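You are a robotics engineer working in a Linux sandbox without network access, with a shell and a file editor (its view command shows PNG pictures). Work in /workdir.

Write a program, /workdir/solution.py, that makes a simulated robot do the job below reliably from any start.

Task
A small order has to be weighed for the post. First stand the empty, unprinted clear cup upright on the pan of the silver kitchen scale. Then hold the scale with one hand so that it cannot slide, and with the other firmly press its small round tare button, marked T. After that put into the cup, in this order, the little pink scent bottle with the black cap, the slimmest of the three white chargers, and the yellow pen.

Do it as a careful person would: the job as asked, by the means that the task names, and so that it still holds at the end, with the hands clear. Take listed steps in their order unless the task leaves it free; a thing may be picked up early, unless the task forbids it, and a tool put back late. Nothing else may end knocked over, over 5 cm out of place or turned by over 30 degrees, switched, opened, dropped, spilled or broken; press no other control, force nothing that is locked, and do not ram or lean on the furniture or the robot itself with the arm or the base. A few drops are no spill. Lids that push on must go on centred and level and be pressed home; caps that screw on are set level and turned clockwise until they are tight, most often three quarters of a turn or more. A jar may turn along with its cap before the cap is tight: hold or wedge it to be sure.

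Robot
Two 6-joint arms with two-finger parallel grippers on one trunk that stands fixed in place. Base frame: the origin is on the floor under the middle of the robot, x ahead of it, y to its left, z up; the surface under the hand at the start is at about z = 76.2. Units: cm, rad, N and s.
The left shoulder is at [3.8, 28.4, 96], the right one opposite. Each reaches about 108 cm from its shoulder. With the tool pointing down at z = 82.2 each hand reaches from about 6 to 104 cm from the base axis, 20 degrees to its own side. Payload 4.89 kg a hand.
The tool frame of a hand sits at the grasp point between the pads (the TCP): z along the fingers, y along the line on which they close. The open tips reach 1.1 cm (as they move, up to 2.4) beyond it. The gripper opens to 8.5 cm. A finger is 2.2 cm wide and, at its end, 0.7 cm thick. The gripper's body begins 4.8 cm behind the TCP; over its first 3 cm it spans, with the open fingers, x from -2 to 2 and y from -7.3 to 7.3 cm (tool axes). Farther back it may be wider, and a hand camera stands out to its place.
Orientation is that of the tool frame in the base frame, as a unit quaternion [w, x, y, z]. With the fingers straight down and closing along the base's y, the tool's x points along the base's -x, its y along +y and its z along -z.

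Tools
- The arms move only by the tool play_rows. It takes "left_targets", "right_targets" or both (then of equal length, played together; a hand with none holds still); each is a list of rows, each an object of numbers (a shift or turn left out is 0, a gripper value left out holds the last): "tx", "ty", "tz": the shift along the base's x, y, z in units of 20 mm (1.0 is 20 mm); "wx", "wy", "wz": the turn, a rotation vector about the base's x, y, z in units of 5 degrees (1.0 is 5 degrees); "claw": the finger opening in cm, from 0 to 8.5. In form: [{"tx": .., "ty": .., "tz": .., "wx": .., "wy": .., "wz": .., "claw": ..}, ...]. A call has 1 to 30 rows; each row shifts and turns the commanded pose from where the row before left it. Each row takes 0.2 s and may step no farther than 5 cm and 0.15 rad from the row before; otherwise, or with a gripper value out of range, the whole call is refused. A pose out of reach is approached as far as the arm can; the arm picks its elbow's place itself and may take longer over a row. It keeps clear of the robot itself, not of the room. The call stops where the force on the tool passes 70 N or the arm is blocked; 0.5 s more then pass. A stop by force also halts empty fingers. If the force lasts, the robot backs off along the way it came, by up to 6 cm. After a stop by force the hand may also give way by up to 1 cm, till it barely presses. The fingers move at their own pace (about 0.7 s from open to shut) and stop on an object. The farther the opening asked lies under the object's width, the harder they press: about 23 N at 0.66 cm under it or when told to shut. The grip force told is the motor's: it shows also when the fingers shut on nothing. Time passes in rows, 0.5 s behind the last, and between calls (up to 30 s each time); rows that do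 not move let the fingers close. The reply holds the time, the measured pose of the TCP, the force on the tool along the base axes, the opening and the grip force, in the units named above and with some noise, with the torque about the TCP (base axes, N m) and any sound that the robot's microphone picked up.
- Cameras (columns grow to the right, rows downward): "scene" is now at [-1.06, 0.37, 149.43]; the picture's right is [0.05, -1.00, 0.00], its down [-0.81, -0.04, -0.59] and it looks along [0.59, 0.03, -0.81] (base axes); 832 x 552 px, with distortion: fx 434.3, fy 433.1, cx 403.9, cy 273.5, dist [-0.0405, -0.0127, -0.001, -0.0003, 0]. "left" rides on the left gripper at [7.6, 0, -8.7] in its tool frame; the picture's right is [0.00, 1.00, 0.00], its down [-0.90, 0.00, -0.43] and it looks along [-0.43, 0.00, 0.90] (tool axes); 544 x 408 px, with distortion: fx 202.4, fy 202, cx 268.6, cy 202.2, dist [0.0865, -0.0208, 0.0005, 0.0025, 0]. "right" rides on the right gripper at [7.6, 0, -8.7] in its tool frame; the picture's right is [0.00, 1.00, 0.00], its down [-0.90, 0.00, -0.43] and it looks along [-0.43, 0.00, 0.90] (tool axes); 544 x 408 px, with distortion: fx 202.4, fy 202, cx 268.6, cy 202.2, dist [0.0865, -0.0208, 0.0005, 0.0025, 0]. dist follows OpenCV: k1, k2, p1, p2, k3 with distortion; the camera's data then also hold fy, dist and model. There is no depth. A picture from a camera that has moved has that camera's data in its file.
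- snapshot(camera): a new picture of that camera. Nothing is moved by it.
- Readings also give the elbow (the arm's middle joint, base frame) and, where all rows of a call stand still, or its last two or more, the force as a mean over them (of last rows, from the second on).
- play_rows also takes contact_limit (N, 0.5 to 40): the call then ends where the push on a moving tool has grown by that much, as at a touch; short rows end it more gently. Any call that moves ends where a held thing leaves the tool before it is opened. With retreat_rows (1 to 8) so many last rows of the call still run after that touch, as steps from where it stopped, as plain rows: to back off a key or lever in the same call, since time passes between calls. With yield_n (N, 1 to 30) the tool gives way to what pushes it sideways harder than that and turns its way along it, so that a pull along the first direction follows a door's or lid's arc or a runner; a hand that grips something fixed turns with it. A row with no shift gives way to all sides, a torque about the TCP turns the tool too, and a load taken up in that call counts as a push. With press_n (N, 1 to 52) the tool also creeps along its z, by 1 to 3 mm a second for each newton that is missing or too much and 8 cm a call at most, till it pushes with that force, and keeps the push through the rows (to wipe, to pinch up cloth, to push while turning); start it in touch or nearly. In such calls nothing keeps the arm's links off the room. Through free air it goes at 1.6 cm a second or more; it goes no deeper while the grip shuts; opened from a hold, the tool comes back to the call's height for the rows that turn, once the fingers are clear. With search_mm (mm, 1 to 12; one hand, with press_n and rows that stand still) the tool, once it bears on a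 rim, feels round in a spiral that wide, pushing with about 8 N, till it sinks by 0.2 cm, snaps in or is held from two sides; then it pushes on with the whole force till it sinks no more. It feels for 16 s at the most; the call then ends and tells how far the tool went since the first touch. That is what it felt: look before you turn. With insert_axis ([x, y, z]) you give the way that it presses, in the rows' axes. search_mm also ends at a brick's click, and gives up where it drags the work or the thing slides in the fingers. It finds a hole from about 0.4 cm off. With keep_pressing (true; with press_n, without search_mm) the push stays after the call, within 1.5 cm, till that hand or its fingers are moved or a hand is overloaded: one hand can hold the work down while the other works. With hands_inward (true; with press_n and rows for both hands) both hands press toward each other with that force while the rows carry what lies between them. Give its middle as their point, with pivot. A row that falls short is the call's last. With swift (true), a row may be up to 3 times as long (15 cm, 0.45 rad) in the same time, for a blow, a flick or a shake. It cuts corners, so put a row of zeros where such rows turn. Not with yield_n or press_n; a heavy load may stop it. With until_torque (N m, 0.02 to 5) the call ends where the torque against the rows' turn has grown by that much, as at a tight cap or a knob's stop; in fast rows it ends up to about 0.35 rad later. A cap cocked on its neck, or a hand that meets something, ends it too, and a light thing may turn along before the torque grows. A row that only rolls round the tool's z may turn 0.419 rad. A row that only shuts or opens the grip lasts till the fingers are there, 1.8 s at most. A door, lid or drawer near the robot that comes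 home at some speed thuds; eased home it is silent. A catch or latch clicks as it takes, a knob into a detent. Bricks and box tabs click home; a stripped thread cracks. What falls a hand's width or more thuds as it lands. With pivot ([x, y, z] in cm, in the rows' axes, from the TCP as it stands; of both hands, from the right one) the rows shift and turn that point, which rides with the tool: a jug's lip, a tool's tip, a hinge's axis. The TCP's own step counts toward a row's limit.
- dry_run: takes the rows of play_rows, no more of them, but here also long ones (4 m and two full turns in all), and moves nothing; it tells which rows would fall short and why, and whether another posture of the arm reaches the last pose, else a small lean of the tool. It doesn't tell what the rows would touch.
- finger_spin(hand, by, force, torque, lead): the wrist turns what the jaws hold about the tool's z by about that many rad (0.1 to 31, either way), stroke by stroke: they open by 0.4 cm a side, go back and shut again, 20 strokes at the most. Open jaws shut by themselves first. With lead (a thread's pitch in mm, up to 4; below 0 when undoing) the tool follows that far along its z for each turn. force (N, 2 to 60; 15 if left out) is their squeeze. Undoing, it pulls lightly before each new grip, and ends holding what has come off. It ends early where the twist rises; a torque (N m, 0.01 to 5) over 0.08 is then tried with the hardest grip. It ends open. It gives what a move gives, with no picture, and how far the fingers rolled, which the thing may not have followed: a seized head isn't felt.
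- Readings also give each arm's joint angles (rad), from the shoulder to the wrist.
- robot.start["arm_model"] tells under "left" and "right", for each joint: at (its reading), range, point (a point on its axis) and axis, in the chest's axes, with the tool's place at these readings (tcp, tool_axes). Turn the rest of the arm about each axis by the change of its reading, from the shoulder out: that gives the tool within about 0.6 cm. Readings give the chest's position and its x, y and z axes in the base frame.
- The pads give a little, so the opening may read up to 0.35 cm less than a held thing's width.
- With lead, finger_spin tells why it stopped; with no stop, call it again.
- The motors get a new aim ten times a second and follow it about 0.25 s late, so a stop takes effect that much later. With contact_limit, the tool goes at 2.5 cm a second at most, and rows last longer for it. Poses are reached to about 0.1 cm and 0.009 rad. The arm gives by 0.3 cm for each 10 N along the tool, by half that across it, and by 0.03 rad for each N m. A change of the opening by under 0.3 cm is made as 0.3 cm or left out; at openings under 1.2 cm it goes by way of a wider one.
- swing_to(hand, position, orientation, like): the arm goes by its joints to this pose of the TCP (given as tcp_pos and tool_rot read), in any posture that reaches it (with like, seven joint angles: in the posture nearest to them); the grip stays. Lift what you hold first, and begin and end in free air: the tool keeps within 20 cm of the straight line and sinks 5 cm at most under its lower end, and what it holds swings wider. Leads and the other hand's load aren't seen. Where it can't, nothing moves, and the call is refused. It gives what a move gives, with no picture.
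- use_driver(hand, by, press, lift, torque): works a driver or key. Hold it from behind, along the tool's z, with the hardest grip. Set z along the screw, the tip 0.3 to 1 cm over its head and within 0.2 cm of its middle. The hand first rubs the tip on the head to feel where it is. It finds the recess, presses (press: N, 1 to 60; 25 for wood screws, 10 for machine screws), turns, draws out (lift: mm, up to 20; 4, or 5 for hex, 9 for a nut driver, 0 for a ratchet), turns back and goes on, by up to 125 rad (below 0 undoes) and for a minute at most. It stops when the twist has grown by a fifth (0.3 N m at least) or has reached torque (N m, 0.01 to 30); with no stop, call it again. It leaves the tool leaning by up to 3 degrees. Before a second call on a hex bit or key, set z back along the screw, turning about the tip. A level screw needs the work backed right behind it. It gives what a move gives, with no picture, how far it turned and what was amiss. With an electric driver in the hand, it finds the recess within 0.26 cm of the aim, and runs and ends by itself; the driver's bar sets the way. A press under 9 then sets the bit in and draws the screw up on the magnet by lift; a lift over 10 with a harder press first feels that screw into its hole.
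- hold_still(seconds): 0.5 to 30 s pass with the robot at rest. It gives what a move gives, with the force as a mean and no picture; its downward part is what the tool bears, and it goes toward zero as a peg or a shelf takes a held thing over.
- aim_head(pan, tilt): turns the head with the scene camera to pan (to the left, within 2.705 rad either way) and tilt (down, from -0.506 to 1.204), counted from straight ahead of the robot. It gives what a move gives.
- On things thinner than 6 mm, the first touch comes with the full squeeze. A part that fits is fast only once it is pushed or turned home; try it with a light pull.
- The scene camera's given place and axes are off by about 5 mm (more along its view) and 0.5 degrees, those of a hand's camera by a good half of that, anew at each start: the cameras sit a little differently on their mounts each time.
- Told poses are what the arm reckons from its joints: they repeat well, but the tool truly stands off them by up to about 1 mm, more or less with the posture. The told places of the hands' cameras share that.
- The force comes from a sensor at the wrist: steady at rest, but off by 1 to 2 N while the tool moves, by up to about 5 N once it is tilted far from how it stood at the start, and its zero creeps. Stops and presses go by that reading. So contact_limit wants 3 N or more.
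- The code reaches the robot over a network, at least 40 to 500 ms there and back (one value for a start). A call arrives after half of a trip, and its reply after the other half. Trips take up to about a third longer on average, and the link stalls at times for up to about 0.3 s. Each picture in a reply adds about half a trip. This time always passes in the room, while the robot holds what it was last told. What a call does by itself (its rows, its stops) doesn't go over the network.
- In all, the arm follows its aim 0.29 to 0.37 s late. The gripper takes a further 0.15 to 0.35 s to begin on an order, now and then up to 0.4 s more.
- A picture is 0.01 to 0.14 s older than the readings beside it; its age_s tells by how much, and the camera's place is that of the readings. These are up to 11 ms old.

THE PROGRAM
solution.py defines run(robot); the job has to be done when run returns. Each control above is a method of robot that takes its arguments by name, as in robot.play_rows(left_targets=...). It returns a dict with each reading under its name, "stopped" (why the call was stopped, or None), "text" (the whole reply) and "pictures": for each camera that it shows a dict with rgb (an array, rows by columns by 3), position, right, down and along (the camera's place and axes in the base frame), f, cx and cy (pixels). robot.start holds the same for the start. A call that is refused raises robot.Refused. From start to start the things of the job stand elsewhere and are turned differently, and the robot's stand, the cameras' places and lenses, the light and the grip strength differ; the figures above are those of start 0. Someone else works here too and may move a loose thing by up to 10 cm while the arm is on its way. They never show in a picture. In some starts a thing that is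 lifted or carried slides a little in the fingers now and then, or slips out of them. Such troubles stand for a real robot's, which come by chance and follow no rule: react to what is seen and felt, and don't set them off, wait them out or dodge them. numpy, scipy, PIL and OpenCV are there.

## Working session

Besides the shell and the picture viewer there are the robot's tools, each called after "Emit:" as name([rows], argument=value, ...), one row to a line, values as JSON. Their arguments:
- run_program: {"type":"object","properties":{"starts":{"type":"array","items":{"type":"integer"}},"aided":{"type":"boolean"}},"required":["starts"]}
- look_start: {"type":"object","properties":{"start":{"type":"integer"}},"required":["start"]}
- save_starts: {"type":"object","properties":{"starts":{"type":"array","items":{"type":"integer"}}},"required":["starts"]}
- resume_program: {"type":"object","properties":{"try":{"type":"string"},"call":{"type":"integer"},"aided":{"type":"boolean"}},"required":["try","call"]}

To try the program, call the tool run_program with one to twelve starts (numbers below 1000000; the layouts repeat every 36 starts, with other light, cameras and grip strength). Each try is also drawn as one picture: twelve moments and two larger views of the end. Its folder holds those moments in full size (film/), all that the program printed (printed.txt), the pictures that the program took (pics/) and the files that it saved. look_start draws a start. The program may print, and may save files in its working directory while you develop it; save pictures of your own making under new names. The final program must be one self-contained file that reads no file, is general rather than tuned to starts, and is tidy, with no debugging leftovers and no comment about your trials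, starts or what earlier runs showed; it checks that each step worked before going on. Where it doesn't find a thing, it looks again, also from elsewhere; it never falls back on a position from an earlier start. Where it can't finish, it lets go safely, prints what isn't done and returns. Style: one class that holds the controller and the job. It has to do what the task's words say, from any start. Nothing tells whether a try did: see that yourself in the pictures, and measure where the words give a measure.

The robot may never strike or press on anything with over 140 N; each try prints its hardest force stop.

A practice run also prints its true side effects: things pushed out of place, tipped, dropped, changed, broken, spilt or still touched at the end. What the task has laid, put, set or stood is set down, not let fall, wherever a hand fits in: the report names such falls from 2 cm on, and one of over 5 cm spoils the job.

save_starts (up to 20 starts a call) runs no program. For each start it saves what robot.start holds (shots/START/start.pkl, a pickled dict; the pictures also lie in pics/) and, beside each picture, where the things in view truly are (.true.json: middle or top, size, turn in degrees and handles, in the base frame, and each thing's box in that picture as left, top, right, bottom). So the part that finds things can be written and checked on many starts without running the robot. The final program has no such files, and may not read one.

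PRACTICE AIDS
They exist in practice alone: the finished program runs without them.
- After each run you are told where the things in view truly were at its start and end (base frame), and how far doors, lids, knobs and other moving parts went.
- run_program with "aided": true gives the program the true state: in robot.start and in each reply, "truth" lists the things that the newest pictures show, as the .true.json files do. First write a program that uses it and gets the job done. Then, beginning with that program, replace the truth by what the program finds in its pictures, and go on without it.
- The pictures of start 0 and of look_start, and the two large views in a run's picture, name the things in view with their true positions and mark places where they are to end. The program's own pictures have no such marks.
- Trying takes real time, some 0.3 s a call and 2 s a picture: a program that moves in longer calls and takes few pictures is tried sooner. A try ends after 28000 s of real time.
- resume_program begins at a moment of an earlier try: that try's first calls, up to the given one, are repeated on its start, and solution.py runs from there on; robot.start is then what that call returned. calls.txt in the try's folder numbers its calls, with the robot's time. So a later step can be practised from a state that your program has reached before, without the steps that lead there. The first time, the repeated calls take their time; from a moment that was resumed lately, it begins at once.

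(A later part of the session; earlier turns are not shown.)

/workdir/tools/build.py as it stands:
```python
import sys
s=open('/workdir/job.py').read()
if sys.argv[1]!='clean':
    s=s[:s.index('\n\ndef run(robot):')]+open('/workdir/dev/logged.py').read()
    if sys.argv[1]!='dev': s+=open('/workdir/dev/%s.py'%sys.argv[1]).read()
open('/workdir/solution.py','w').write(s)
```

```bash
cd /workdir && sed -n 420,850p job.py
```

```text
            self.balance(hand, views)
            self.album += views
        self.scene = self.overview()

    def look_round(self, hand, place, aside=0, height=CRUISE):
        """Three views of a place from close together, which also give the heights around it."""
        self.park(OTHER[hand])
        far = self.apart(place, self.shoulder(hand))
        # Tall things stand at the back, so far places are looked at from the middle of the table only.
        if far > 100 or (far > 80 and aside < 0):
            return []
        heading = np.degrees(np.arctan2(*(place - self.shoulder(hand))[1::-1])) + SIDE[hand] * aside
        for tilt, ahead in itertools.product(np.arange(np.clip(0.6 * (far - 45), 0, 30), 56, 5), (0, 4, 8, 12)):
            axes = self.facing(heading, tilt)
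            sight, eye = self.unit(axes @ [-0.2, 0, 1]), axes @ HAND_CAMERA
            middle = place + sight * (height + eye[2] - place[2]) / sight[2] - eye + [ahead, 0, 0]
            inward = -SIDE[hand] * axes[:, 1]
            legs = [(hand, middle + shift, axes) for shift in (5 * inward, -inward, 2 * inward - 5 * self.level(heading))]
            if all(self.arm(*leg).fits for leg in legs) and self.can_go(legs, WIDE_OPEN):
                break
        else:
            return []
        stations = [station for _, station, _ in legs]
        if self.apart(self.pose(hand)[0], middle) > 8:
            self.travel(hand, stations[0], axes, WIDE_OPEN)
        else:
            self.rise(hand, height)
            self.move(hand, stations[0], axes, WIDE_OPEN)
        views = [self.look(hand)]
        for station in stations[1:]:
            self.move(hand, station, axes)
            views.append(self.look(hand))
        self.clouds.append(self.stereo(views))
        return views

    def sweep(self, views):
        """Points on the surfaces that the first view shares with the other two, by a sweep of level planes."""
        def detail(view):
            light = np.log(cv2.GaussianBlur(view.rgb.astype(np.float32), (0, 0), 0.7) + 25)
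            return (light - cv2.GaussianBlur(light, (0, 0), 3)) * view.usable[..., None]

        def plane(view, z):
            camera = view.lens @ view.axes
            return np.c_[camera[:, :2], camera @ (z * UP - view.eye)]

        def product(one, two):
            return cv2.blur(cv2.transform(one * two, np.ones((1, 3))), (7, 7))

        first, (base, *others) = views[0], map(detail, views)
        heights, energy = np.arange(TABLE - 1.2, min(CRUISE - 3, first.eye[2] - 7), 0.4), product(base, base)
        agreement = []
        for z in heights:
            warped = [cv2.warpPerspective(other, plane(first, z) @ np.linalg.inv(plane(view, z)), energy.shape[::-1])
                      for view, other in zip(views[1:], others)]
            one, two = (2 * product(base, other) / (energy + product(other, other) + 2e-4) for other in warped)
            agreement.append(0.5 * np.minimum(one, two) + 0.25 * (one + two))
        agreement = np.array(agreement)
        layer, best = agreement.argmax(0), agreement.max(0)
        agreement[abs(np.arange(len(heights))[:, None, None] - layer) < 5] = -1
        good = (best > 0.7) & (best - agreement.max(0) > 0.12) & ((base**2).sum(2) > 0.4 * energy)
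        good &= cv2.erode(first.usable, np.ones((7, 7))) > 0
        rays = self.rays(first, np.argwhere(good)[:, ::-1])
        return first.eye + rays * ((heights[layer[good]] - first.eye[2]) / rays[:, 2])[:, None]

    def stereo(self, views):
        """The surface points on which the sweeps from all three views agree."""
        clouds = [self.sweep(views[i:] + views[:i]) for i in range(3)]
        points = np.vstack(clouds)
        for cloud in clouds:
            points = points[cKDTree(cloud).query(points, 5, distance_upper_bound=0.6)[0][:, -1] < 0.6]
        return points

    # ---------------------------------------------------------------- matching shapes to views

    def shape(self, name, girth=1.0):
        """The corner points, colour and weight of each part of a thing."""
        rim = self.level(np.arange(11.25, 360, 22.5))
        parts = []
        for width, depth, corner, bottom, top, shift, colour, weight in PARTS[name]:
            section = girth * (np.sign(rim) * [width - corner, depth - corner, 0] + corner * rim) + [0, shift, 0]
            parts.append((np.vstack([section + bottom * UP, section + top * UP]), colour, weight))
        return parts

    def probe(self, view, shape, centre, axes, slack):
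        """All round the outline of each part of a thing: how sharply its colour ends there, how strong
        the colour is inside, whether the picture holds the place, and whether no other part hides it."""
        outlines = []
        for points, colour, _ in shape:
            points = points @ axes.T + centre
            hull = cv2.convexHull(self.project(view, points))[:, 0]
            edges = np.concatenate([hull[1:], hull[:1]]) - hull
            lengths = np.hypot(*edges.T) + 1e-6
            outlines.append((np.linalg.norm(points.mean(0) - view.eye), hull, edges, lengths,
                             edges[:, ::-1] * [1, -1] / lengths[:, None], colour))
        results = []
        for far, hull, edges, lengths, normals, colour in outlines:
            ends = np.cumsum(lengths)
            along = (np.arange(48) + 0.5) / 48 * ends[-1]
            edge = np.searchsorted(ends, along)
            points = hull[edge] + edges[edge] * (1 - (ends[edge] - along) / lengths[edge])[:, None]
            thickness, gap = (hull * normals).sum(1) @ lengths / 2 / ends[-1], max(1.1, slack * view.lens[0, 0] / far)
            pixels = points + np.array([-min(gap, thickness), gap, -thickness])[:, None, None] * normals[edge]
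            bare = np.ones(48, bool)
            for near, cover, _, _, outward, other_colour in outlines:
                if near < far and other_colour != colour:
                    bare &= (pixels[0] @ outward.T - (cover * outward).sum(1)).max(1) > 0
            inside, outside, core = self.sample(self.colour(view, colour), pixels)
            step = (1 + SOFTNESS[colour]) * (inside - outside) / (abs(inside - outside) + SOFTNESS[colour])
            results.append((step, np.minimum(core / 0.85, 1), self.sample(view.usable, pixels[1:2])[0] > 0.5, bare))
        return np.swapaxes(results, 0, 1)

    def match(self, views, shape, centre, axes, slack=0.0):
        """A smooth score, up to about 1, for how well a thing in a pose lies on what the views show."""
        step, core, usable, bare = np.stack([self.probe(view, shape, centre, axes, slack) for view in views], 1)
        weights = np.array([[weight] for _, _, weight in shape])
        shown = weights * usable * bare
        quality = (shown * (0.7 * step + 0.3 * core)).sum() / (shown.sum() + 0.3 * 48 * weights.sum())
        return quality * (1 + 0.3 / len(views))

    def verdict(self, views, shape, centre, axes, slack=0.0):
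        """A strict score from the three best views: the body has to be of one colour and bounded on all sides,
        and the lesser parts (cap, prongs, barrel) have to stand out as well."""
        scores = []
        for view in views:
            step, core, usable, bare = self.probe(view, shape, centre, axes, slack)
            step, core, count = step * usable * bare, core * usable * bare, bare.sum(1) + 1
            weakest = ndimage.uniform_filter1d(step[0] + 1 - bare[0], 7, mode="wrap").min()
            scores.append(step[0].sum() * core[0].sum() / count[0]**2 * np.interp(weakest, (0, 0.5), (0.7, 1))
                          * np.interp(step[1:].sum() / count[1:].sum(), (0.05, 0.35), (0.6, 1)))
        return np.mean(sorted(scores)[-3:])

    def fit(self, name, views, centre, axes, slacks, girth=1.0):
        """The pose near a given one in which a thing matches the views best."""
        shape = self.shape(name, girth)
        free = np.diag([1, 1, 0, 0, 0, 0.1] if name == SCALE else [1, 1, 1, 0.5, 0.5, 0.5 * (name == CHARGER)])
        free = free[free.any(1)]

        def shifted(change):
            return centre + (change @ free)[:3], axes @ self.turn((change @ free)[3:])

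        def merit(change):
            pose = shifted(change)
            tilt = np.arccos(min(1, abs(pose[1][2]).max())) if name == CHARGER else 0
            return self.match(views, shape, *pose, slack) - 0.12 * min(tilt, 0.4)

        for slack in slacks:
            best, change = self.climb(merit, np.full(len(free), 0.15 + slack), 45 * len(free))
            centre, axes = shifted(change)
        score = best if name == SCALE else self.verdict(views, shape, centre, axes, 0.2)
        return Record(score=score, merit=best, centre=centre, axes=axes, views=views)

    def rim_match(self, views, centres):
        """How much of a thin, even ring like the cup's rim is seen round each centre."""
        total = seen = 0
        for view in views:
            ring = self.project(view, centres[:, None] + CUP_RIM * self.level(np.arange(0, 360, 7.5)))
            normals = self.unit((np.roll(ring, 1, 1) - np.roll(ring, -1, 1))[..., ::-1] * [1, -1])
            gap = np.maximum(2.2, 0.45 * view.lens[0, 0] / ((centres - view.eye) @ view.axes[2]))[:, None, None]
            bands = [self.sample(self.colour(view, "light"), ring + side * gap * normals) for side in (-1, 0, 1)]
            ridge = np.maximum(abs(bands[1] - (bands[0] + bands[2]) / 2) - 0.3 * abs(bands[0] - bands[2]), 0)
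            rough = sum(abs(np.roll(band, 1, 1) - np.roll(band, -1, 1)) for band in bands)
            shown = self.sample(view.usable, ring)
            total += (ridge / (ridge + 0.02 + 0.5 * rough) * np.clip(5 * bands[1] - 1.2, 0, 1) * shown).sum(1)
            seen += shown.sum(1)
        return total / np.maximum(seen, 28 * min(len(views), 3))

    def button_match(self, views, centre, axes):
        """How clearly a dark disc is seen where a scale in this pose has its button."""
        middles = self.grid((-0.6, -0.6), (0.7, 0.7), 0.3, [0]).reshape(-1, 1, 3) + centre + axes @ BUTTON
        contrasts = []
        for view in views:
            inner, outer = (self.project(view, middles + r * self.level(np.arange(0, 360, 30))) for r in (0.65, 1.3))
            step = self.sample(self.colour(view, "light"), outer) - self.sample(self.colour(view, "light"), inner)
            contrasts.append(np.percentile(step * self.sample(view.usable, outer), 25, axis=1).max())
        return max(contrasts)

    # ---------------------------------------------------------------- finding things

    @staticmethod
    def peaks(scores, count, radii):
        """Indices of the highest scores, no two within the radii of each other."""
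        for _ in range(count):
            index = np.unravel_index(scores.argmax(), scores.shape)
            yield index
            scores[tuple(slice(max(0, i - radius), i + radius + 1) for i, radius in zip(index, radii))] = -np.inf

    def detect_cups(self, views, low, high, heights=(TABLE + CUP_HEIGHT, SCALE_TOP + CUP_HEIGHT)):
        """Upright cups, given by the middles of their rims."""
        centres = self.grid(low, high, 0.3, heights)
        chunks = np.array_split(centres.reshape(-1, 3), centres.size // 12000 + 1)
        scores = np.concatenate([self.rim_match(views, chunk) for chunk in chunks]).reshape(centres.shape[:3])
        free = np.eye(3)[:3 if len(views) > 1 else 2]
        for index in self.peaks(scores, 3, (12, 12, 1)):
            score, shift = self.climb(lambda x: self.rim_match(views, (centres[index] + x @ free)[None])[0],
                                      np.full(len(free), 0.15), 80)
            yield Record(score=score, centre=centres[index] + shift @ free, axes=np.eye(3))

    def detect_scales(self, views, low, high):
        centres = self.grid(low - 16, high + 16, 0.5, [SCALE_TOP])[:, :, 0]
        pixels = [(view, self.project(view, centres)) for view in views]
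        top = sum(self.sample(self.colour(view, "grey") * view.usable, place) for view, place in pixels)
        top /= sum(self.sample(view.usable, place) for view, place in pixels) + 0.01
        turns = [self.turn(UP, yaw) for yaw in range(0, 180, 6)]
        scores = []
        for axes in turns:
            outside = (abs(self.grid((-16, -16), (16.1, 16.1), 0.5, [0])[:, :, 0] @ axes)[..., :2] - SCALE_HALF).max(-1)
            zones = (0.5, outside < -2), (0.5, abs(outside + 1) <= 1), (-0.7, abs(outside - 1) < 1)
            scores.append(cv2.filter2D(top, -1, sum(weight * zone / zone.sum() for weight, zone in zones)))
        for yaw, *index in self.peaks(np.array(scores)[:, 32:-32, 32:-32], 3, (len(turns), 10, 10)):
            found = self.fit(SCALE, views, centres[32:, 32:][tuple(index)], turns[yaw], (0.8, 0.25, 0))
            before = self.known[SCALE].axes[:, 0] if SCALE in self.known else np.zeros(3)
            found.axes = max((found.axes, found.axes * [-1, -1, 1]),
                             key=lambda axes: self.button_match(views, found.centre, axes) + 0.05 * axes[:, 0] @ before)
            yield found

    def blobs(self, name, view):
        """A map of the patches that have an item's colour and about its width."""
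        size = ITEMS[name].radius * view.lens[0, 0] * -view.axes[2, 2] / (view.eye[2] - TABLE - 4)
        core = cv2.morphologyEx(cv2.blur(self.colour(view, ITEMS[name].colour), (3, 3)), cv2.MORPH_OPEN,
                                self.disc(1.2 * size))
        return cv2.GaussianBlur(cv2.morphologyEx(core, cv2.MORPH_TOPHAT, self.disc(4.5 * size)), (0, 0), 0.7 * size)

    def guesses(self, name, views, centre, slack):
        """Four distinct ways in which an item may lie or stand at a place; the best comes first."""
        turns = [self.frame(self.level(yaw), self.level(yaw + 90)) for yaw in range(0, 360, 20)]
        if name == CHARGER:
            turns += [axes @ self.turn(UP, 90) for axes in turns] + [self.turn(UP, yaw) for yaw in range(0, 180, 30)]
        else:
            turns += [self.turn(self.level(yaw), lean) for yaw in range(0, 360, 60) for lean in (17, 50)] + [np.eye(3)]
        shape, chosen = self.shape(name), []
        for axes in sorted(turns, key=lambda axes: -self.match(views, shape, centre, axes, slack)):
            if all(abs(axes[2, 0] - other[2, 0]) > 0.9 or axes[:, 2] @ other[:, 2] < 0.8 for other in chosen):
                chosen.append(axes)
        return chosen[:4]

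    def detect_items(self, name, views, low, high):
        centres = self.grid(low, high, 0.6, np.arange(TABLE + 0.5, TABLE + (17 if name == PEN else 9), 0.6))
        total = seen = 0
        for view in views:
            pixels = self.project(view, centres)
            shown = self.sample(view.usable, pixels)
            total, seen = total + np.sqrt(self.sample(self.blobs(name, view), pixels)) * shown, seen + shown
        rough = []
        for index in self.peaks(total / np.maximum(seen + 0.5, 3), 5 + len(views) // 3, (4, 4, 12)):
            centre = centres[index].astype(float)
            sighted = [view for view in views if self.sample(view.usable, self.project(view, centre[None])) > 0.5]
            sighted = sorted(sighted or views, key=lambda view: np.linalg.norm(view.eye - centre))[:5]
            rough.append(self.fit(name, sighted, centre, self.guesses(name, sighted, centre, 0.5)[0], (0.4, 0)))
        for best in sorted(rough, key=lambda found: -found.score)[:3]:
            if best.score > 0.2:
                fits = [self.fit(name, best.views, best.centre, axes, (0.2, 0))
                        for axes in self.guesses(name, best.views, best.centre, 0.15)]
                best = max([best] + fits, key=lambda found: found.merit + 0.5 * found.score)
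            # What a bulkier shape fits as well is one of the other chargers.
            if name == CHARGER and self.fit(name, best.views, best.centre, best.axes, (0.3, 0), 1.3).merit > best.merit:
                best.score *= 0.6
            yield best

    def detect(self, name, views, near=None, reach=14):
        """Likely poses of a thing in the views, near a place or anywhere; the best comes first."""
        low, high = WORK_AREA if near is None else (near[:2] - reach, near[:2] + reach)
        finder = {CUP: self.detect_cups, SCALE: self.detect_scales}.get(name, partial(self.detect_items, name))
        fits = sorted(finder(views, low, high), key=lambda found: -found.score)
        return [found for rank, found in enumerate(fits)
                if all(self.apart(found.centre, better.centre) > 2 for better in fits[:rank])]

    def places(self, name):
        """Places where a thing may be, the likeliest first."""
        if name in self.known:
            yield self.known[name].centre
        if name in (CUP, SCALE):
            yield from (found.centre for found in self.detect(name, [self.overview()])[:2])
        elif self.trail[name]:
            scene, spots = self.overview(), self.grid(*WORK_AREA, 0.5, [TABLE + 2])[:, :, 0]
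            gained = self.sample(self.blobs(name, scene) - self.blobs(name, self.scene), self.project(scene, spots))
            yield from (spots[index] for index in self.peaks(gained, 2, (20, 20)) if gained[index] > 0.08)
        else:
            yield from (found.centre for found in self.detect(name, self.album))
        yield from self.trail[name][:2]
        self.survey()
        yield from (found.centre for found in self.detect(name, self.album))
        yield None
        yield from self.grid((36, -48), (90, 49), 24, [TABLE + 2]).reshape(-1, 3)
        yield None

    def sight(self, name, place, aside):
        """The best fit for a thing in a close look at a place."""
        hand = self.hand_for(place, *([self.known[CUP].centre] if name in ITEMS else []))
        views = self.look_round(hand, place, aside) or self.look_round(OTHER[hand], place, aside)
        found = self.detect(name, views, place)[0] if views else Record(score=0, centre=place)
        found.views, found.aside = views, aside
        return found

    def seek(self, name):
        """Find a thing with a hand's camera, from several sides and at further places if need be."""
        sightings = []
        for place in self.places(name):
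            if place is None:
                best = max(sightings, key=lambda found: found.score)
                if best.score >= FAIR[name] and (found := self.sight(name, best.centre, best.aside)).score >= FAIR[name]:
                    self.known[name] = found
                    return found
                continue
            for aside in (0, 40, -40):
                found = self.sight(name, place, aside)
                sightings.append(found)
                if found.score >= SURE[name]:
                    self.known[name] = found
                    return found
                if found.score >= 0.7 * FAIR[name]:
                    place = found.centre
                elif len(sightings) > 3:
                    break
        raise LookupError(f"the {name} is nowhere to be seen")

    def track(self, name, view):
        """Bring the place of the cup or the scale up to date from one view; gives how far it has moved."""
        old = self.known[name]
        if name == CUP:
            fits = list(self.detect_cups([view], old.centre - 12, old.centre + 12, [old.centre[2]]))
        else:
            fits = self.detect(name, [view], old.centre, 12) + [self.fit(name, [view], old.centre, old.axes, (0.25, 0))]

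        def turned(fit):
            return np.linalg.norm(fit.axes[:, 0] - old.axes[:, 0])

        found = max(fits, key=lambda fit: fit.score + 0.05 * (self.apart(fit.centre, old.centre) < 1) - 0.2 * turned(fit))
        if found.score < 0.75 * FAIR[name]:
            return np.inf
        self.known[name] = found
        return self.apart(found.centre, old.centre) + 10 * turned(found)

    # ---------------------------------------------------------------- the scale's display

    def ink(self, view):
        """The text on the display, seen squarely, with 20 pixels to the cm; the first index runs along the text."""
        patch = self.grid((-2.75, -1.0), (2.76, 1.16), 0.05, [0])[:, :, 0] + DISPLAY
        scale = self.fit(SCALE, [view], self.known[SCALE].centre, self.known[SCALE].axes, (0,))
        light = self.sample(self.colour(view, "light"), self.project(view, scale.centre + patch @ scale.axes.T))
        return cv2.morphologyEx(light, cv2.MORPH_BLACKHAT, self.disc(23))

    def read_display(self, views):
        """The clearest picture of the display's text; where glare washes it out, it is looked at from the side."""
        best = max(map(self.ink, views), key=np.sum)
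        for shift in (12, -12):
            if min(half.max() for half in np.array_split(best, 2)) > 0.24:
                break
            further = self.look_round(views[0].camera, self.on_scale(DISPLAY) + shift * views[0].axes[0] * [1, 1, 0])
            best = max([best, *map(self.ink, further)], key=np.sum)
        return best

    def shows_zero(self, ink):
        """Whether the text has changed and is as short as "0 g"; the cup alone takes two digits."""
        columns = np.nonzero(ink.max(1) > 0.5 * ink.max())[0]
        return np.ptp(columns) < 20 * 3.4 and self.differ(ink, self.untared)

    @staticmethod
    def differ(ink, earlier):
        """Whether two readings are unlike in any one character, when laid over each other as well as can be."""
        padded = np.pad(ink, 8, "edge")
        x, y = cv2.minMaxLoc(cv2.matchTemplate(padded, earlier, cv2.TM_CCOEFF_NORMED))[3]
        new, old = padded[y:y + ink.shape[0], x:x + ink.shape[1]] / ink.max(), earlier / earlier.max()
        shared, of_new, of_old = (ndimage.uniform_filter1d(product.sum(1), 20) for product in (new * old, new**2, old**2))
        most = np.sqrt(abs(of_new * of_old))
        return ((most - shared) / (most + 0.2 * of_new.max())).max() > 0.11

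    def inspect(self):
        """Look at the scale with the cup on it; gives the views."""
        for _ in range(3):
            display = self.on_scale(DISPLAY)
            views = self.look_round(self.hand_for(display), display)
            scales = self.detect(SCALE, views, display, 20) if views else []
            if scales and scales[0].score >= FAIR[SCALE]:
                self.known[SCALE] = scales[0]
                if self.apart(display, self.on_scale(DISPLAY)) < 4:
                    break
            else:
                views = self.seek(SCALE).views
        cup = self.detect(CUP, views, self.on_scale(PAN), 8)[0]
        if cup.score >= FAIR[CUP]:
            self.known[CUP] = cup
        else:
            self.seek(CUP)
        return views

    def cup_is_on_pan(self, tolerance):
        rim = self.known[CUP].centre
        return self.apart(rim, self.on_scale(PAN)) < tolerance and abs(rim[2] - SCALE_TOP - CUP_HEIGHT) < 0.9

    # ---------------------------------------------------------------- room to move

    def item_balls(self, name):
        item = ITEMS[name]
        return np.linspace((0, 0, item.ends[0] + item.radius, item.radius),
                           (0, 0, item.ends[1] - item.radius, item.radius), 14)

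    def height_map(self, name, cell):
        """The heights of everything but the named thing, on a grid over the work area."""
        points = np.vstack([self.clouds[-1]] + [cloud[cloud[:, 2] > TABLE + 9] for cloud in self.clouds[:-1]])
        rim = self.known[CUP].centre
        points = points[self.apart(points, rim) > CUP_RIM + 1.2]
        if name in ITEMS:
            ends, found = ITEMS[name].ends, self.known[name]
            local = (points - found.centre) @ found.axes - np.mean(ends) * UP
            points = points[(abs(local) - [*PARTS[name][0][:2], np.ptp(ends) / 2]).max(1) > 0.7]
        cells = self.grid(*WORK_AREA, cell, [0])[:, :, 0]
        heights = np.full(cells.shape[:2], TABLE, np.float32)
        heights[self.over_scale(cells)] = SCALE_TOP
        if name != CUP:
            heights[self.apart(cells, rim) < CUP_RIM] = rim[2]
        index = np.clip(np.rint((points[:, :2] - WORK_AREA[0]) / cell), 0, np.array(heights.shape) - 1).astype(int)
        np.maximum.at(heights, tuple(index.T), points[:, 2])
        # Of tall things the cameras see only a part, so these are taken to be wider.
        return np.maximum(heights, cv2.dilate(heights * (heights > TABLE + 19), self.disc(3 / cell)))

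    def clearance(self, name, cell=0.35):
        """A function that gives the room round balls near a thing, negative where they cut into something."""
        heights = self.height_map(name, cell)
        corner = np.maximum((self.known[name].centre[:2] - 22 - WORK_AREA[0]) // cell, 0).astype(int)
        heights = heights[corner[0]:, corner[1]:][:int(44 / cell), :int(44 / cell)]
        free = np.arange(TABLE, CRUISE + 5, cell) > heights[..., None] + 0.01
        field = ndimage.distance_transform_edt(free, cell) - ndimage.distance_transform_edt(~free, cell) * 0.5
        origin = np.r_[WORK_AREA[0] + corner * cell, TABLE]

        def room(balls):
            return ndimage.map_coordinates(field, (balls[:, :3] - origin).T / cell, order=1, mode="nearest") - balls[:, 3]

        return room

    def bare_table(self):
        """For each square cm of the work area, how much it looks like bare wood."""
```

```bash
cd /workdir && sed -n 850,1271p job.py
```

```text
        """For each square cm of the work area, how much it looks like bare wood."""
        cells = self.grid(*WORK_AREA, 1.0, [TABLE])[:, :, 0]
        return self.sample(self.colour(self.scene, "wood"), self.project(self.scene, cells))

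    def route(self, start, goal):
        """The point to go by so that a load stays over bare table as far as may be, and away from the table's edge."""
        cells = self.grid(*WORK_AREA, 1.0, [TABLE])[:, :, 0]
        bare = np.maximum(self.bare_table(), self.over_scale(cells))
        void = (1 - bare) * (cKDTree(np.vstack(self.clouds)[:, :2]).query(cells[..., :2])[0] > 2.5)
        risk = cv2.GaussianBlur(1 - bare, (0, 0), 5)**2 + 5 * cv2.GaussianBlur(void, (0, 0), 6)

        def cost(via):
            legs = [np.linspace(end[:2], via[:2], 20) - WORK_AREA[0] for end in (start, goal)]
            return sum(self.apart(leg[0], leg[-1]) * (0.15 + self.sample(risk, leg[:, ::-1]).mean()) for leg in legs)

        middle = (start + goal) / 2
        return min(self.grid(middle - 21, middle + 22, 3, [0]).reshape(-1, 3), key=cost).astype(float)

    def carry(self, position, axes, lowest):
        """Take the load over a position, turning it on the way; it stays above the lowest height."""
        hand = self.load.hand
        start, start_axes = self.pose(hand)
        via = self.route(start, position)
        heights = np.maximum(cv2.dilate(self.load.heights, self.disc(9)) + 2.2, lowest)
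        balls = np.vstack([self.hand_balls(self.load.width), self.load.balls])

        def height_for(first, last):
            poses = self.path(hand, *((np.r_[place[:2], start[2]], turn) for place, turn in (first, last)), 2.0)
            swept = np.vstack([self.placed(balls, *pose) for pose in poses])
            index = np.clip(swept[:, :2] - WORK_AREA[0], 0, np.array(heights.shape) - 1).round().astype(int)
            return start[2] + max(0, (heights[tuple(index.T)] + swept[:, 3] - swept[:, 2]).max())

        first = height_for((start, start_axes), (via, start_axes))
        last = max(position[2], height_for((via, start_axes), (position, axes)))
        if not self.arm(hand, np.r_[via[:2], max(first, last)], start_axes).fits:
            via, last = start, max(position[2], height_for((start, start_axes), (position, axes)))
            first = last
        self.rise(hand, first)
        self.move(hand, np.r_[via[:2], max(first, last)], step=3.0)
        self.move(hand, np.r_[position[:2], last], axes, step=3.0)

    def take_up(self, name, hand, width, balls):
        position, axes = self.pose(hand)
        balls = np.c_[(balls[:, :3] - position) @ axes, balls[:, 3]]
        self.load = Record(name=name, hand=hand, width=width, balls=balls, heights=self.height_map(name, 1.0))
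        self.trail[name] = [self.known[name].centre]
        if name in ITEMS:
            del self.known[name]

    def let_go(self, extra, lift):
        hand, width, self.load = self.load.hand, self.load.width, None
        self.grip(hand, width + extra)
        self.move(hand, self.pose(hand)[0] + lift * UP, step=1.5)

    # ---------------------------------------------------------------- the cup

    def plan_cup_grasp(self, hand):
        """Where to pinch the cup's wall, counted from the middle of its rim, and the tool's axes."""
        rim, goal = self.known[CUP].centre, self.on_scale(PAN) + CUP_HEIGHT * UP
        options = []
        for bearing, side, tilt in itertools.product(range(0, 360, 15), (90, -90), (0, 15, 30)):
            axes = self.turn(self.level(bearing + 90), 6.5) @ self.facing(bearing + side, tilt)
            offset = (CUP_MOUTH - 0.1) * self.level(bearing) - UP
            legs = [(hand, place + offset, axes) for place in (rim + 15 * UP, rim, goal, goal + 15 * UP)]
            arms = [self.arm(*leg) for leg in legs]
            if all(arm.fits for arm in arms):
                cramped = sum(max(0, 30 - (place + offset)[0]) for place in (rim, goal))
                cost = sum(abs(arm.twist) for arm in arms) / 2 + tilt / 5 + cramped / 4
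                options.append(Record(cost=cost, offset=offset, axes=axes, legs=legs, claw=4.0))
        return self.first_feasible(options)

    def stand_cup(self):
        self.seek(SCALE)
        self.seek(CUP)
        if self.cup_is_on_pan(2.5):
            return
        hand = self.hand_for(self.known[CUP].centre, self.on_scale(PAN))
        self.park(OTHER[hand])
        grasp = self.plan_cup_grasp(hand)
        offset, axes = grasp.offset, grasp.axes
        self.travel(hand, self.known[CUP].centre + offset + 6 * UP, axes, 4.0)
        if self.track(CUP, self.look(hand)) > 1.5:
            raise RuntimeError("the cup has moved")
        rim = self.known[CUP].centre
        self.move(hand, rim + offset + 4.5 * UP)
        if self.feel(hand, rim + offset) > 0.6 or self.track(CUP, self.look(hand)) > 0.7:
            raise RuntimeError("the cup's wall is not between the fingers")
        width = self.grip(hand, 0)
        if not 0.1 < width < 1.1:
            self.grip(hand, 4.0)
            raise RuntimeError("the fingers did not shut on the cup's wall")
        self.take_up(CUP, hand, width, np.array([[*(rim - (CUP_HEIGHT - 3.4) * UP), 3.4], [*rim, CUP_RIM]]))

        lift = SCALE_TOP + CUP_HEIGHT + 2.5
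        self.carry(np.r_[self.on_scale(PAN)[:2], lift] + offset, axes, TABLE + 4)
        for _ in range(4):
            view = self.look(hand)
            if self.track(SCALE, view) == np.inf and self.track(SCALE, self.look("scene")) == np.inf:
                raise RuntimeError("the scale is not where it was")
            above = np.r_[self.on_scale(PAN)[:2], lift] + offset
            near = self.apart(above, self.pose(hand)[0]) < 0.8
            self.move(hand, above, step=2.0)
            if near:
                break
        self.feel(hand, above - 3.2 * UP, step=0.5, force=3)
        self.let_go(2.6, 7)
        self.known[CUP].centre = self.on_scale(PAN) + CUP_HEIGHT * UP
        self.clouds = []
        self.inspect()
        if not self.cup_is_on_pan(2.5):
            raise RuntimeError("the cup does not stand in the middle of the pan")

    # ---------------------------------------------------------------- taring

    def touch_position(self, place, axes):
        """Where the TCP is when the lowest edge of the shut fingers touches a place on the scale."""
        return self.on_scale(place) - axes @ [-np.sign(axes[2, 0]), 0, self.tip(0)]

    def touch_options(self, hand, place):
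        """Ways to lay the finger tips on a place, with the hand's body high enough to clear what lies round the scale."""
        rim = self.known[CUP].centre
        for heading, tilt in itertools.product(range(0, 360, 20), (5, 15, 24, -15, -25, -33)):
            axes = self.facing(heading, tilt)
            position = self.touch_position(place, axes)
            above = np.r_[position[:2], rim[2] + 6.5]
            legs = [(hand, station, axes) for station in (above, position - UP)]
            arms = [self.arm(*leg) for leg in legs]
            if all(arm.fits for arm in arms):
                balls = self.limb_balls(hand, position, axes)
                to_cup = np.hypot(np.maximum(self.apart(balls, rim) - CUP_RIM, 0), np.maximum(balls[:, 2] - rim[2], 0))
                to_trunk = np.hypot(*np.maximum(balls[:, [0, 2]] - TRUNK_EDGE, 0).T)
                room = (np.minimum(to_cup, to_trunk) - balls[:, 3]).min()
                if room > 1.8:
                    ease = min(room, 5) - 0.4 * abs(arms[1].twist) - 0.5 * (tilt < 0) - 0.05 * abs(tilt)
                    yield Record(hand=hand, place=place, above=above, axes=axes, legs=legs, balls=balls, ease=ease)

    def plan_tare(self):
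        """How one hand holds the scale by its corner while the other presses, clear of the cup and each other."""
        def merit(holder, presser, balls):
            gaps = cdist(holder.balls[:, :3], balls[:, :3]) - holder.balls[:, 3:] - balls[:, 3]
            return np.interp(gaps.min(), (-10, 4, 8), (-40, 4, 8)) + holder.ease + presser.ease

        def way_in(touch):
            poses = self.path(touch.hand, self.parking(touch.hand), (touch.above, touch.axes), 6.0)[-8:]
            lowered = [touch.balls + [0, 0, lift, 0] for lift in (0, 4, 8, 12)]
            return np.vstack(lowered + [self.limb_balls(touch.hand, *pose) for pose in poses])

        pairs = [pair for hand in SIDE for pair in itertools.product(self.touch_options(hand, CORNER),
                                                                     self.touch_options(OTHER[hand], BUTTON))]
        pairs.sort(key=lambda pair: -merit(*pair, pair[1].balls))
        return self.first_feasible(Record(cost=-merit(holder, presser, way_in(presser)), holder=holder, presser=presser,
                                          legs=holder.legs + presser.legs, claw=0) for holder, presser in pairs[:300])

    def press(self, touch, force, **options):
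        """Come down on a place on the scale, and press on it."""
        self.move(touch.hand, touch.above, touch.axes, 0)
        self.move(touch.hand, self.touch_position(touch.place, touch.axes) + 8 * UP, step=2.0)
        if self.track(SCALE, self.look(touch.hand)) > 1.5:
            raise RuntimeError("the scale has moved")
        position = self.touch_position(touch.place, touch.axes)
        self.move(touch.hand, position + 1.5 * UP, step=2.0)
        if not 0.4 < self.feel(touch.hand, position - UP, step=0.4) < 1.5:
            raise RuntimeError("the scale was not felt where it was seen")
        self.play(touch.hand, [{}] * 8, press_n=force, insert_axis=[0, 0, -1], **options)

    def tare(self):
        views = self.inspect()
        if not self.cup_is_on_pan(3.5):
            self.stand_cup()
            views = self.inspect()
        if self.untared is None:
            self.untared = self.read_display(views)
        self.park(*SIDE)
        plan = self.plan_tare()
        holder, presser = plan.holder, plan.presser
        try:
            self.press(holder, 14, keep_pressing=True)
            if self.state[holder.hand + "_wrist_force"][2] < 8:
                raise RuntimeError("the scale is not held down")
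            self.press(presser, 22)
        finally:
            for touch in (presser, holder):
                self.rise(touch.hand, touch.above[2])
                self.move(touch.hand, *self.parking(touch.hand))
        self.reading = self.read_display(self.inspect())
        if not self.shows_zero(self.reading):
            raise RuntimeError("the display does not show zero")

    # ---------------------------------------------------------------- the items

    def rod_grasps(self, name):
        """Grasps near an end of a round thing, slanted so that it can be let down into the cup endwise."""
        item, found = ITEMS[name], self.known[name]
        for sign, end in zip((-1, 1), item.ends):
            along = sign * found.axes[:, 2]
            spot = found.centre + end * found.axes[:, 2] - item.inset * along
            level = self.unit(np.cross(UP, along) + [0, 1e-6, 0])
            for roll, slant in itertools.product(range(0, 360, 12), (0, 20, 35, 50, 62, -20, -35, -50, -62)):
                across = self.turn(along, roll) @ level
                yield Record(spot=spot, axes=self.frame(self.turn(across, slant) @ -along, across), depth=0.7,
                             width=2 * item.radius, play=1.9, exit=along if along[2] > 0.7 else UP,
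                             cost=(abs(slant) / 60)**2 + 0.5 * (sign < 0))

    def block_grasps(self, name):
        """Grasps on any two opposite faces of the charger, or from its back to its prongs."""
        item, found = ITEMS[name], self.known[name]
        middle = found.centre + np.mean(item.ends) * found.axes[:, 2]
        sizes = [2 * half for half in PARTS[name][0][:2]] + [np.ptp(item.ends)]
        for side, sign, tilt in itertools.product(range(3), (-1, 1), (0, 15, -15, 30, -30)):
            across = sign * found.axes[:, side]
            if abs(across[2]) < 0.2:
                across = self.unit(across * [1, 1, 0])
            down = self.turn(across, tilt) @ self.unit(across[2] * across - UP)
            yield Record(spot=middle if side == 2 else found.centre, axes=self.frame(down, across), depth=0.6,
                         width=sizes[side], play=1.1, exit=UP, cost=abs(tilt) / 15 + (side == 2))

    def plan_grasp(self, name, hand):
        """The grasp with the most room round the hand, among those from which the cup can be filled."""
        found, room, options = self.known[name], self.clearance(name), []
        for grasp in self.block_grasps(name) if name == CHARGER else self.rod_grasps(name):
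            axes = grasp.axes
            if axes[2, 2] > -0.62 or abs(axes[2, 1]) > 0.6:
                continue
            grasp.position = grasp.spot + (grasp.depth - self.tip(grasp.width)) * axes[:, 2]
            shut = self.placed(self.hand_balls(grasp.width), grasp.position, axes)
            too_low = max(0, TABLE + 0.25 - (shut[:, 2] - shut[:, 3]).min())
            grasp.position = grasp.position + too_low * UP
            clear = np.r_[(grasp.position + 13 * grasp.exit)[:2], CRUISE + 3.5]
            arms = [self.arm(hand, position, axes) for position in (grasp.position, clear)]
            if too_low > 1.0 or not all(arm.fits for arm in arms):
                continue
            balls = self.hand_balls(grasp.width + grasp.play)
            margin = np.interp(balls[:, 2], (-6, -1, 1.5), (2.5, 0.7, 0.25))
            gaps = np.min([room(self.placed(balls, grasp.position + lift * grasp.exit, axes)) for lift in (0, 3, 7, 12)], 0)
            shortfall = np.maximum(margin - gaps, 0) / np.sqrt(margin + 0.5)
            grasp.cost += 3 * shortfall.max()**2 + 0.3 * (shortfall**2).sum() + too_low + 0.1 * abs(arms[0].twist)
            grasp.cost += sum(4 for other in self.failed_grasps if np.linalg.norm(other.spot - grasp.spot) < 1
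                              and abs(other.axes[:, 1] @ axes[:, 1]) > 0.9)
            options.append(grasp)
        own = self.placed(self.item_balls(name), found.centre, found.axes)
        for grasp in sorted(options, key=lambda option: option.cost)[:12]:
            held = np.c_[(own[:, :3] - grasp.position) @ grasp.axes, own[:, 3]]
            legs = [(hand, grasp.position + lift * grasp.exit, grasp.axes) for lift in (12, 0)]
            if self.releases(name, hand, held, grasp.width) and self.can_go(legs, grasp.width + grasp.play):
                return grasp
        raise RuntimeError(f"the {name} cannot be grasped where it is")

    def releases(self, name, hand, held, width):
        """Poses, counted from the rim's middle, that take a held item as deep as can be into a free part of the cup."""
        balls = np.vstack([self.hand_balls(width + 0.8) + [0, 0, 0, 0.45], held + [0, 0, 0, 0.25]])
        spots = np.vstack([np.zeros(3), *(r * self.level(np.arange(0, 360, 30)) for r in (0.8, 1.5, 2.1))])
        taken = np.array(self.spots_in_cup or [np.zeros(3)])
        crowding = -np.minimum(self.apart(spots[:, None], taken).min(1), 3 if self.spots_in_cup else 1.5)
        floor, options = CUP_FLOOR - CUP_HEIGHT, []
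        for heading, tilt in itertools.product(range(0, 360, 15), range(-40, 41, 5)):
            axes = self.facing(heading, tilt)
            turned, item = self.placed(balls, 0, axes), self.placed(held, 0, axes)
            steepness = abs(self.unit(item[-1, :3] - item[0, :3])[2])
            if name != CHARGER and steepness < 0.85:
                continue
            lowest = item[item[:, 2].argmin()]
            shifts = spots - (item[:, :3].mean(0) if name == CHARGER else lowest[:3]) * [1, 1, 0]
            out, radius = np.hypot(*np.moveaxis(turned[:, :2] + shifts[:, None, :2], -1, 0)), turned[:, 3]
            in_cone = floor * np.minimum((CUP_MOUTH - out - radius) / (CUP_MOUTH - CUP_FOOT), 1)
            on_rim = np.sqrt(np.maximum(radius**2 - np.maximum(abs(out - CUP_MOUTH - 0.15) - 0.15, 0)**2, 0))
            bounds = np.where(out + radius < CUP_MOUTH, in_cone, np.where(out - radius < CUP_RIM, on_rim, floor))
            shifts[:, 2] = (np.maximum(bounds, floor + radius - 0.25) - turned[:, 2]).max(1)
            falls = shifts[:, 2] + lowest[2] - lowest[3] - floor
            costs = falls + 1.2 * crowding + 30 * (1 - steepness) * (name != CHARGER) + 0.03 * abs(tilt)
            costs[(out[:, -len(held):] + radius[-len(held):] > CUP_MOUTH)[:, item[:, 2] < lowest[2] + 3].any(1)] = np.inf
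            best = costs.argmin()
            legs = [(hand, self.known[CUP].centre + shifts[best] + lift * UP, axes) for lift in (18, 0)]
            arms = [self.arm(*leg) for leg in legs]
            if costs[best] < np.inf and all(arm.fits for arm in arms):
                options.append(Record(cost=costs[best] + 0.5 * abs(arms[1].twist), legs=legs, claw=width, axes=axes,
                                      offset=shifts[best], spot=spots[best], fall=falls[best],
                                      entry=-floor - falls[best]))
        return options

    def pick(self, name):
        self.scene = self.overview()
        found = self.seek(name)
        hand = found.views[0].camera
        tall = self.height_map(name, 1.0)[self.apart(self.grid(*WORK_AREA, 1.0, [0])[:, :, 0], found.centre) < 17].max()
        if tall < CRUISE - 15:
            views = self.look_round(hand, found.centre, found.aside, max(tall + 9, TABLE + 20))
            closer = self.fit(name, views, found.centre, found.axes, (0.3, 0)) if views else found
            if closer.score < 0.85 * FAIR[name]:
                raise RuntimeError(f"the {name} has moved")
            closer.views = views or found.views
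            found = self.known[name] = closer
        grasp = self.plan_grasp(name, hand)
        opening = grasp.width + grasp.play
        self.travel(hand, grasp.position + 12 * grasp.exit, grasp.axes, opening)
        try:
            self.move(hand, grasp.position + 4.5 * grasp.exit, step=1.5)
            view = self.look(hand)
            closer = self.fit(name, [view, *found.views], found.centre, found.axes, (0.1, 0))
            if self.match([view], self.shape(name), closer.centre, closer.axes, 0.15) < 0.35:
                raise RuntimeError(f"the {name} has moved")
            self.known[name] = closer
            position = grasp.position + (closer.centre - found.centre) * [1, 1, 0]
            self.move(hand, position + 3.5 * grasp.exit)
            # The charger is low, so the fingers feel their way on down to what it lies on.
            further = 0.7 * (name == CHARGER)
            short = self.feel(hand, position - further * grasp.exit)
            if short > further + 0.5:
                self.failed_grasps.append(grasp)
                raise RuntimeError(f"something is in the way at the {name}")
            if further and self.state["stopped"]:
                self.move(hand, self.pose(hand)[0] + 0.35 * grasp.exit)
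            width = self.grip(hand, 0)
            if abs(width - grasp.width) > 0.55:
                self.failed_grasps.append(grasp)
                self.grip(hand, opening)
                raise RuntimeError(f"the fingers did not shut on the {name}")
        except RuntimeError:
            self.move(hand, grasp.position + 12 * grasp.exit, step=1.5)
            raise
        self.take_up(name, hand, width, self.placed(self.item_balls(name), closer.centre, closer.axes))
        self.move(hand, self.pose(hand)[0] + (13 if name == PEN and grasp.exit[2] < 1 else 4) * grasp.exit, step=1.5)

    def put_in_cup(self):
        load, hand = self.load, self.load.hand
        for attempt in range(5):
            plan = self.first_feasible(self.releases(load.name, hand, load.balls, load.width))
            above = plan.offset + (plan.entry + 3) * UP
            for _ in range(4):
                self.carry(self.known[CUP].centre + above, plan.axes, TABLE + 10)
                self.move(hand, self.known[CUP].centre + above, plan.axes, step=2.0)
                moved = self.track(CUP, self.look(hand))
                if moved < 1.5:
                    break
                if moved == np.inf and self.track(CUP, self.look("scene")) == np.inf:
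                    raise RuntimeError("the cup is not where it was")
            self.move(hand, self.known[CUP].centre + above)
            short = self.feel(hand, self.known[CUP].centre + plan.offset - 0.2 * UP * (plan.fall < 0.1), force=3)
            self.spots_in_cup.append(plan.spot)
            if short < 0.6 or plan.fall + short < 4.5 or (attempt >= 3 and short < plan.entry - 1):
                self.let_go(0.8, max(6, plan.entry - 4))
                return
            self.move(hand, self.known[CUP].centre + above, step=1.5)
        raise RuntimeError(f"the {load.name} does not go into the cup")

    def has_arrived(self, name):
        """Whether the scale has taken on weight, and the item does not lie beside the cup."""
        views = self.inspect()
        reading = self.read_display(views)
        if not self.differ(reading, self.reading):
            return False
        for found in self.detect(name, views, self.known[SCALE].centre):
            if found.score >= SURE[name] and self.apart(found.centre, self.known[CUP].centre) > CUP_RIM + 1.5:
                self.known[name] = found
                return False
        self.reading = reading
        return True

    def add(self, name):
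        if self.trail[name] and self.has_arrived(name):
            return
        self.pick(name)
        self.put_in_cup()
        if not self.has_arrived(name):
            raise RuntimeError(f"the {name} is not in the cup")
        if not self.cup_is_on_pan(4.0):
            self.stand_cup()

    # ---------------------------------------------------------------- the whole job

    def set_down(self):
        """Put the load on a patch of bare table near by, or else straight down."""
        name, hand = self.load.name, self.load.hand
        position, axes = self.pose(hand)
        cells = self.grid(*WORK_AREA, 1.0, [TABLE])[:, :, 0]
        costs = 0.005 * self.apart(cells, position) - cv2.GaussianBlur(self.bare_table(), (0, 0), 6)
        spots = cells.reshape(-1, 3)[np.argsort(costs + self.over_scale(cells), axis=None)]
        spots = spots[::5] - (axes @ self.load.balls[:, :3].mean(0)) * [1, 1, 0]
        with suppress(StopIteration, RuntimeError):
            spot = next(spot for spot in spots if all(self.arm(hand, spot + z * UP, axes).fits for z in (5, 25)))
            self.carry(spot + 12 * UP, axes, TABLE + 4)
        if self.load:
            below = np.r_[self.pose(hand)[0][:2], TABLE]
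            self.feel(hand, below, force=3)
            self.trail[name].insert(0, below + 2 * UP)
            self.let_go(2.0, 6)

    def stand_down(self):
        """Let go of a load safely, and take both hands out of the way."""
        with suppress(RuntimeError, self.robot.Refused):
            if self.load:
                self.set_down()
        for hand in sorted(SIDE, key=lambda name: -self.pose(name)[0][2]):
            with suppress(RuntimeError, self.robot.Refused):
                self.rise(hand, CRUISE)
                for _ in range(8):
                    if self.drive(hand, *self.parking(hand)) < 1.5:
                        break

    def accomplish(self, title, step):
        for _ in range(TRIES):
            try:
                step()
                return True
            except (RuntimeError, LookupError, self.robot.Refused) as trouble:
                print(f"Could not yet {title}: {trouble}.")
                self.stand_down()
                if isinstance(trouble, LookupError):
                    break
        return False

    def work(self):
        steps = [("look the table over", self.survey), ("stand the cup on the scale", self.stand_cup),
                 ("tare the scale", self.tare), *((f"put the {name} into the cup", partial(self.add, name))
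                                                  for name in ORDER)]
        while steps and self.accomplish(*steps[0]):
            del steps[0]
        self.accomplish("draw the hands back", partial(self.park, *SIDE))
        print("Not done: " + "; ".join(title for title, _ in steps) + "." if steps else "The order is weighed.")


def run(robot):
    Weighing(robot).work()
```

```bash
cd /workdir && python tools/build.py dev && cat dev/logged.py && cat tools/sum.py && ls runs | tail -5
```

```text
# ======== practice only ========
import pickle, sys, traceback, time
LOG = open('log.txt', 'w')
def fmt(x):
    if isinstance(x, (np.ndarray, np.floating, float)): return str(np.round(np.asarray(x, float), 2).tolist()).replace(', ', ' ')
    return str(x)
def log(*a):
    LOG.write(' '.join(map(fmt, a)) + '\n'); LOG.flush()
TRUE = {'plain clear cup': CUP, 'kitchen scale': SCALE, BOTTLE: BOTTLE, CHARGER: CHARGER, PEN: PEN}
class Logged(Weighing):
    def __init__(s, robot):
        super().__init__(robot); s.T = {}; s.dup = set(); s.snaps = []; s.note(robot.start); s.inks = []
    def note(s, o):
        L = o.get('truth') or []
        for t in L:
            n = t['name']; c = np.array(t.get('centre', t.get('top')), float)
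            if n in ('gum packet', 'brown crisp bag', 'new flat bag') or sum(u['name'] == n for u in L) > 1: s.dup.add(n)
            if n in s.dup: continue
            if n in s.T and np.linalg.norm(c - s.T[n]['c']) > 0.3 and n != 'black scent cap':
                log('      TRUTH', n, s.T[n]['c'], '->', c, t.get('yaw'), t.get('tilt'))
            s.T[n] = dict(t, c=c)
    def stack(s):
        f = sys._getframe(2); out = []
        while f and f.f_code.co_name != 'accomplish':
            if f.f_code.co_name not in out: out.append(f.f_code.co_name)
            f = f.f_back
        return '/'.join(out[::-1])
    def look(s, camera):
        o = s.robot.snapshot(camera=camera); tag = s.stack(); log('   snap', camera, tag, len(s.snaps)); s.note(o)
        s.snaps.append(dict(camera=camera, tag=tag, w=s.state.get(camera + '_opening'), truth=dict(s.T), known={k: (v.centre, v.axes) for k, v in s.known.items()}))
        v = s.develop(camera, o['pictures'][camera]); v.n = len(s.snaps) - 1
        return v
    def calibrate(s, camera, views):
        super().calibrate(camera, views); log('mount', camera, s.mount[camera] * [1, 1, 1, 57, 57, 57])
    def drive(s, hand, position, *a, **k):
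        try: return super().drive(hand, position, *a, **k)
        finally:
            e = np.linalg.norm(s.pose(hand)[0] - position); st = s.state['stopped']
            log('go', hand[0], np.asarray(position, float), s.pose(hand)[1][:, 2], 'e%.2f' % e, 'F', np.array(s.state[hand + '_wrist_force']), 'w', s.state[hand + '_opening'], 't', s.state['time_s'], 'touch' if st and 'as much as' in st else st or '')
    def grip(s, hand, opening):
        w = super().grip(hand, opening); log('grip', hand, opening, w, s.state[hand + '_grip_force'], s.state[hand + '_wrist_force']); return w
    def detect(s, name, views, *a, **k):
        F = super().detect(name, views, *a, **k)
        log('DETECT', name, len(views), ' | '.join('%.2f %s %s' % (f.score, fmt(f.centre), fmt(f.axes[:, 0 if name == SCALE else 2]) if name != CUP else '') for f in F)); return F
    def track(s, name, view):
        m = super().track(name, view); log('TRACK', name, float(m), s.known[name].score, s.known[name].centre); return m
    def plan_grasp(s, name, hand):
        g = super().plan_grasp(name, hand); f = s.known[name]
        log('GRASP', name, f.score, f.centre, f.axes[:, 2], '->', g.position, 'z', g.axes[:, 2], 'y', g.axes[:, 1], 'w', g.width, 'cost', g.cost); return g
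    def first_feasible(s, options):
        r = super().first_feasible(options)
        if hasattr(r, 'fall'): log('RELEASE', r.offset, 'z', r.axes[:, 2], 'spot', r.spot[:2], 'fall', r.fall)
        else: log('PLAN cost', r.cost)
        return r
    def can_go(s, legs, claw):
        ok = super().can_go(legs, claw)
        if not ok: log('NOGO', legs[-1][0], legs[-1][1], legs[-1][2][:, 2])
        return ok
    def play(s, hand, rows, **k):
        r = super().play(hand, rows, **k)
        if 'press_n' in k: log('PRESS', hand, k['press_n'], s.pose(hand)[0], np.array(s.state['left_wrist_force']), np.array(s.state['right_wrist_force']), s.state['stopped'])
        return r
    def match(s, views, shape, centre, axes, slack=0.0):
        m = super().match(views, shape, centre, axes, slack)
        if sys._getframe(1).f_code.co_name in ('pick', 'close_in'): log('HOVER', m, centre)
        return m
    def read_display(s, views):
        ink = super().read_display(views); cols = np.nonzero(ink.max(1) > 0.5 * ink.max())[0]; s.inks.append(ink)
        log('DISPLAY max', ink.max(), 'width', np.ptp(cols) / 20, 'diff', s.differ(ink, s.reading) if s.reading is not None and s.reading.ndim == 2 else ''); return ink
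    def accomplish(s, title, step):
        def logged():
            log('STEP', title)
            try: step()
            except Exception as e:
                log('TROUBLE', repr(e)); raise
        return super().accomplish(title, logged)
    def work(s):
        try: super().work()
        except Exception: log(traceback.format_exc()); print(traceback.format_exc()[-500:])
        finally:
            log('END t', s.state['time_s'], 'cpu', time.process_time())
            pickle.dump(dict(snaps=s.snaps, mount=s.mount, gain=s.gain, inks=s.inks), open('snaps.pkl', 'wb'))

def run(robot):
    Logged(robot).work()
import sys,glob,re
for r in sorted(glob.glob('/workdir/runs/%s_*'%sys.argv[1])):
    L=open(r+'/log.txt').read().split('\n')
    print('==',r.split('_')[-1],L[-2][:60])
    for l in L:
        if re.match(r'TROUBLE|NOGO|Traceback|\w*Error',l) or (len(sys.argv)>2 and re.match(sys.argv[2],l)): print('   ',l[:190])
019_start1064
019_start1065
019_start1066
019_start1067
019_start1068
```

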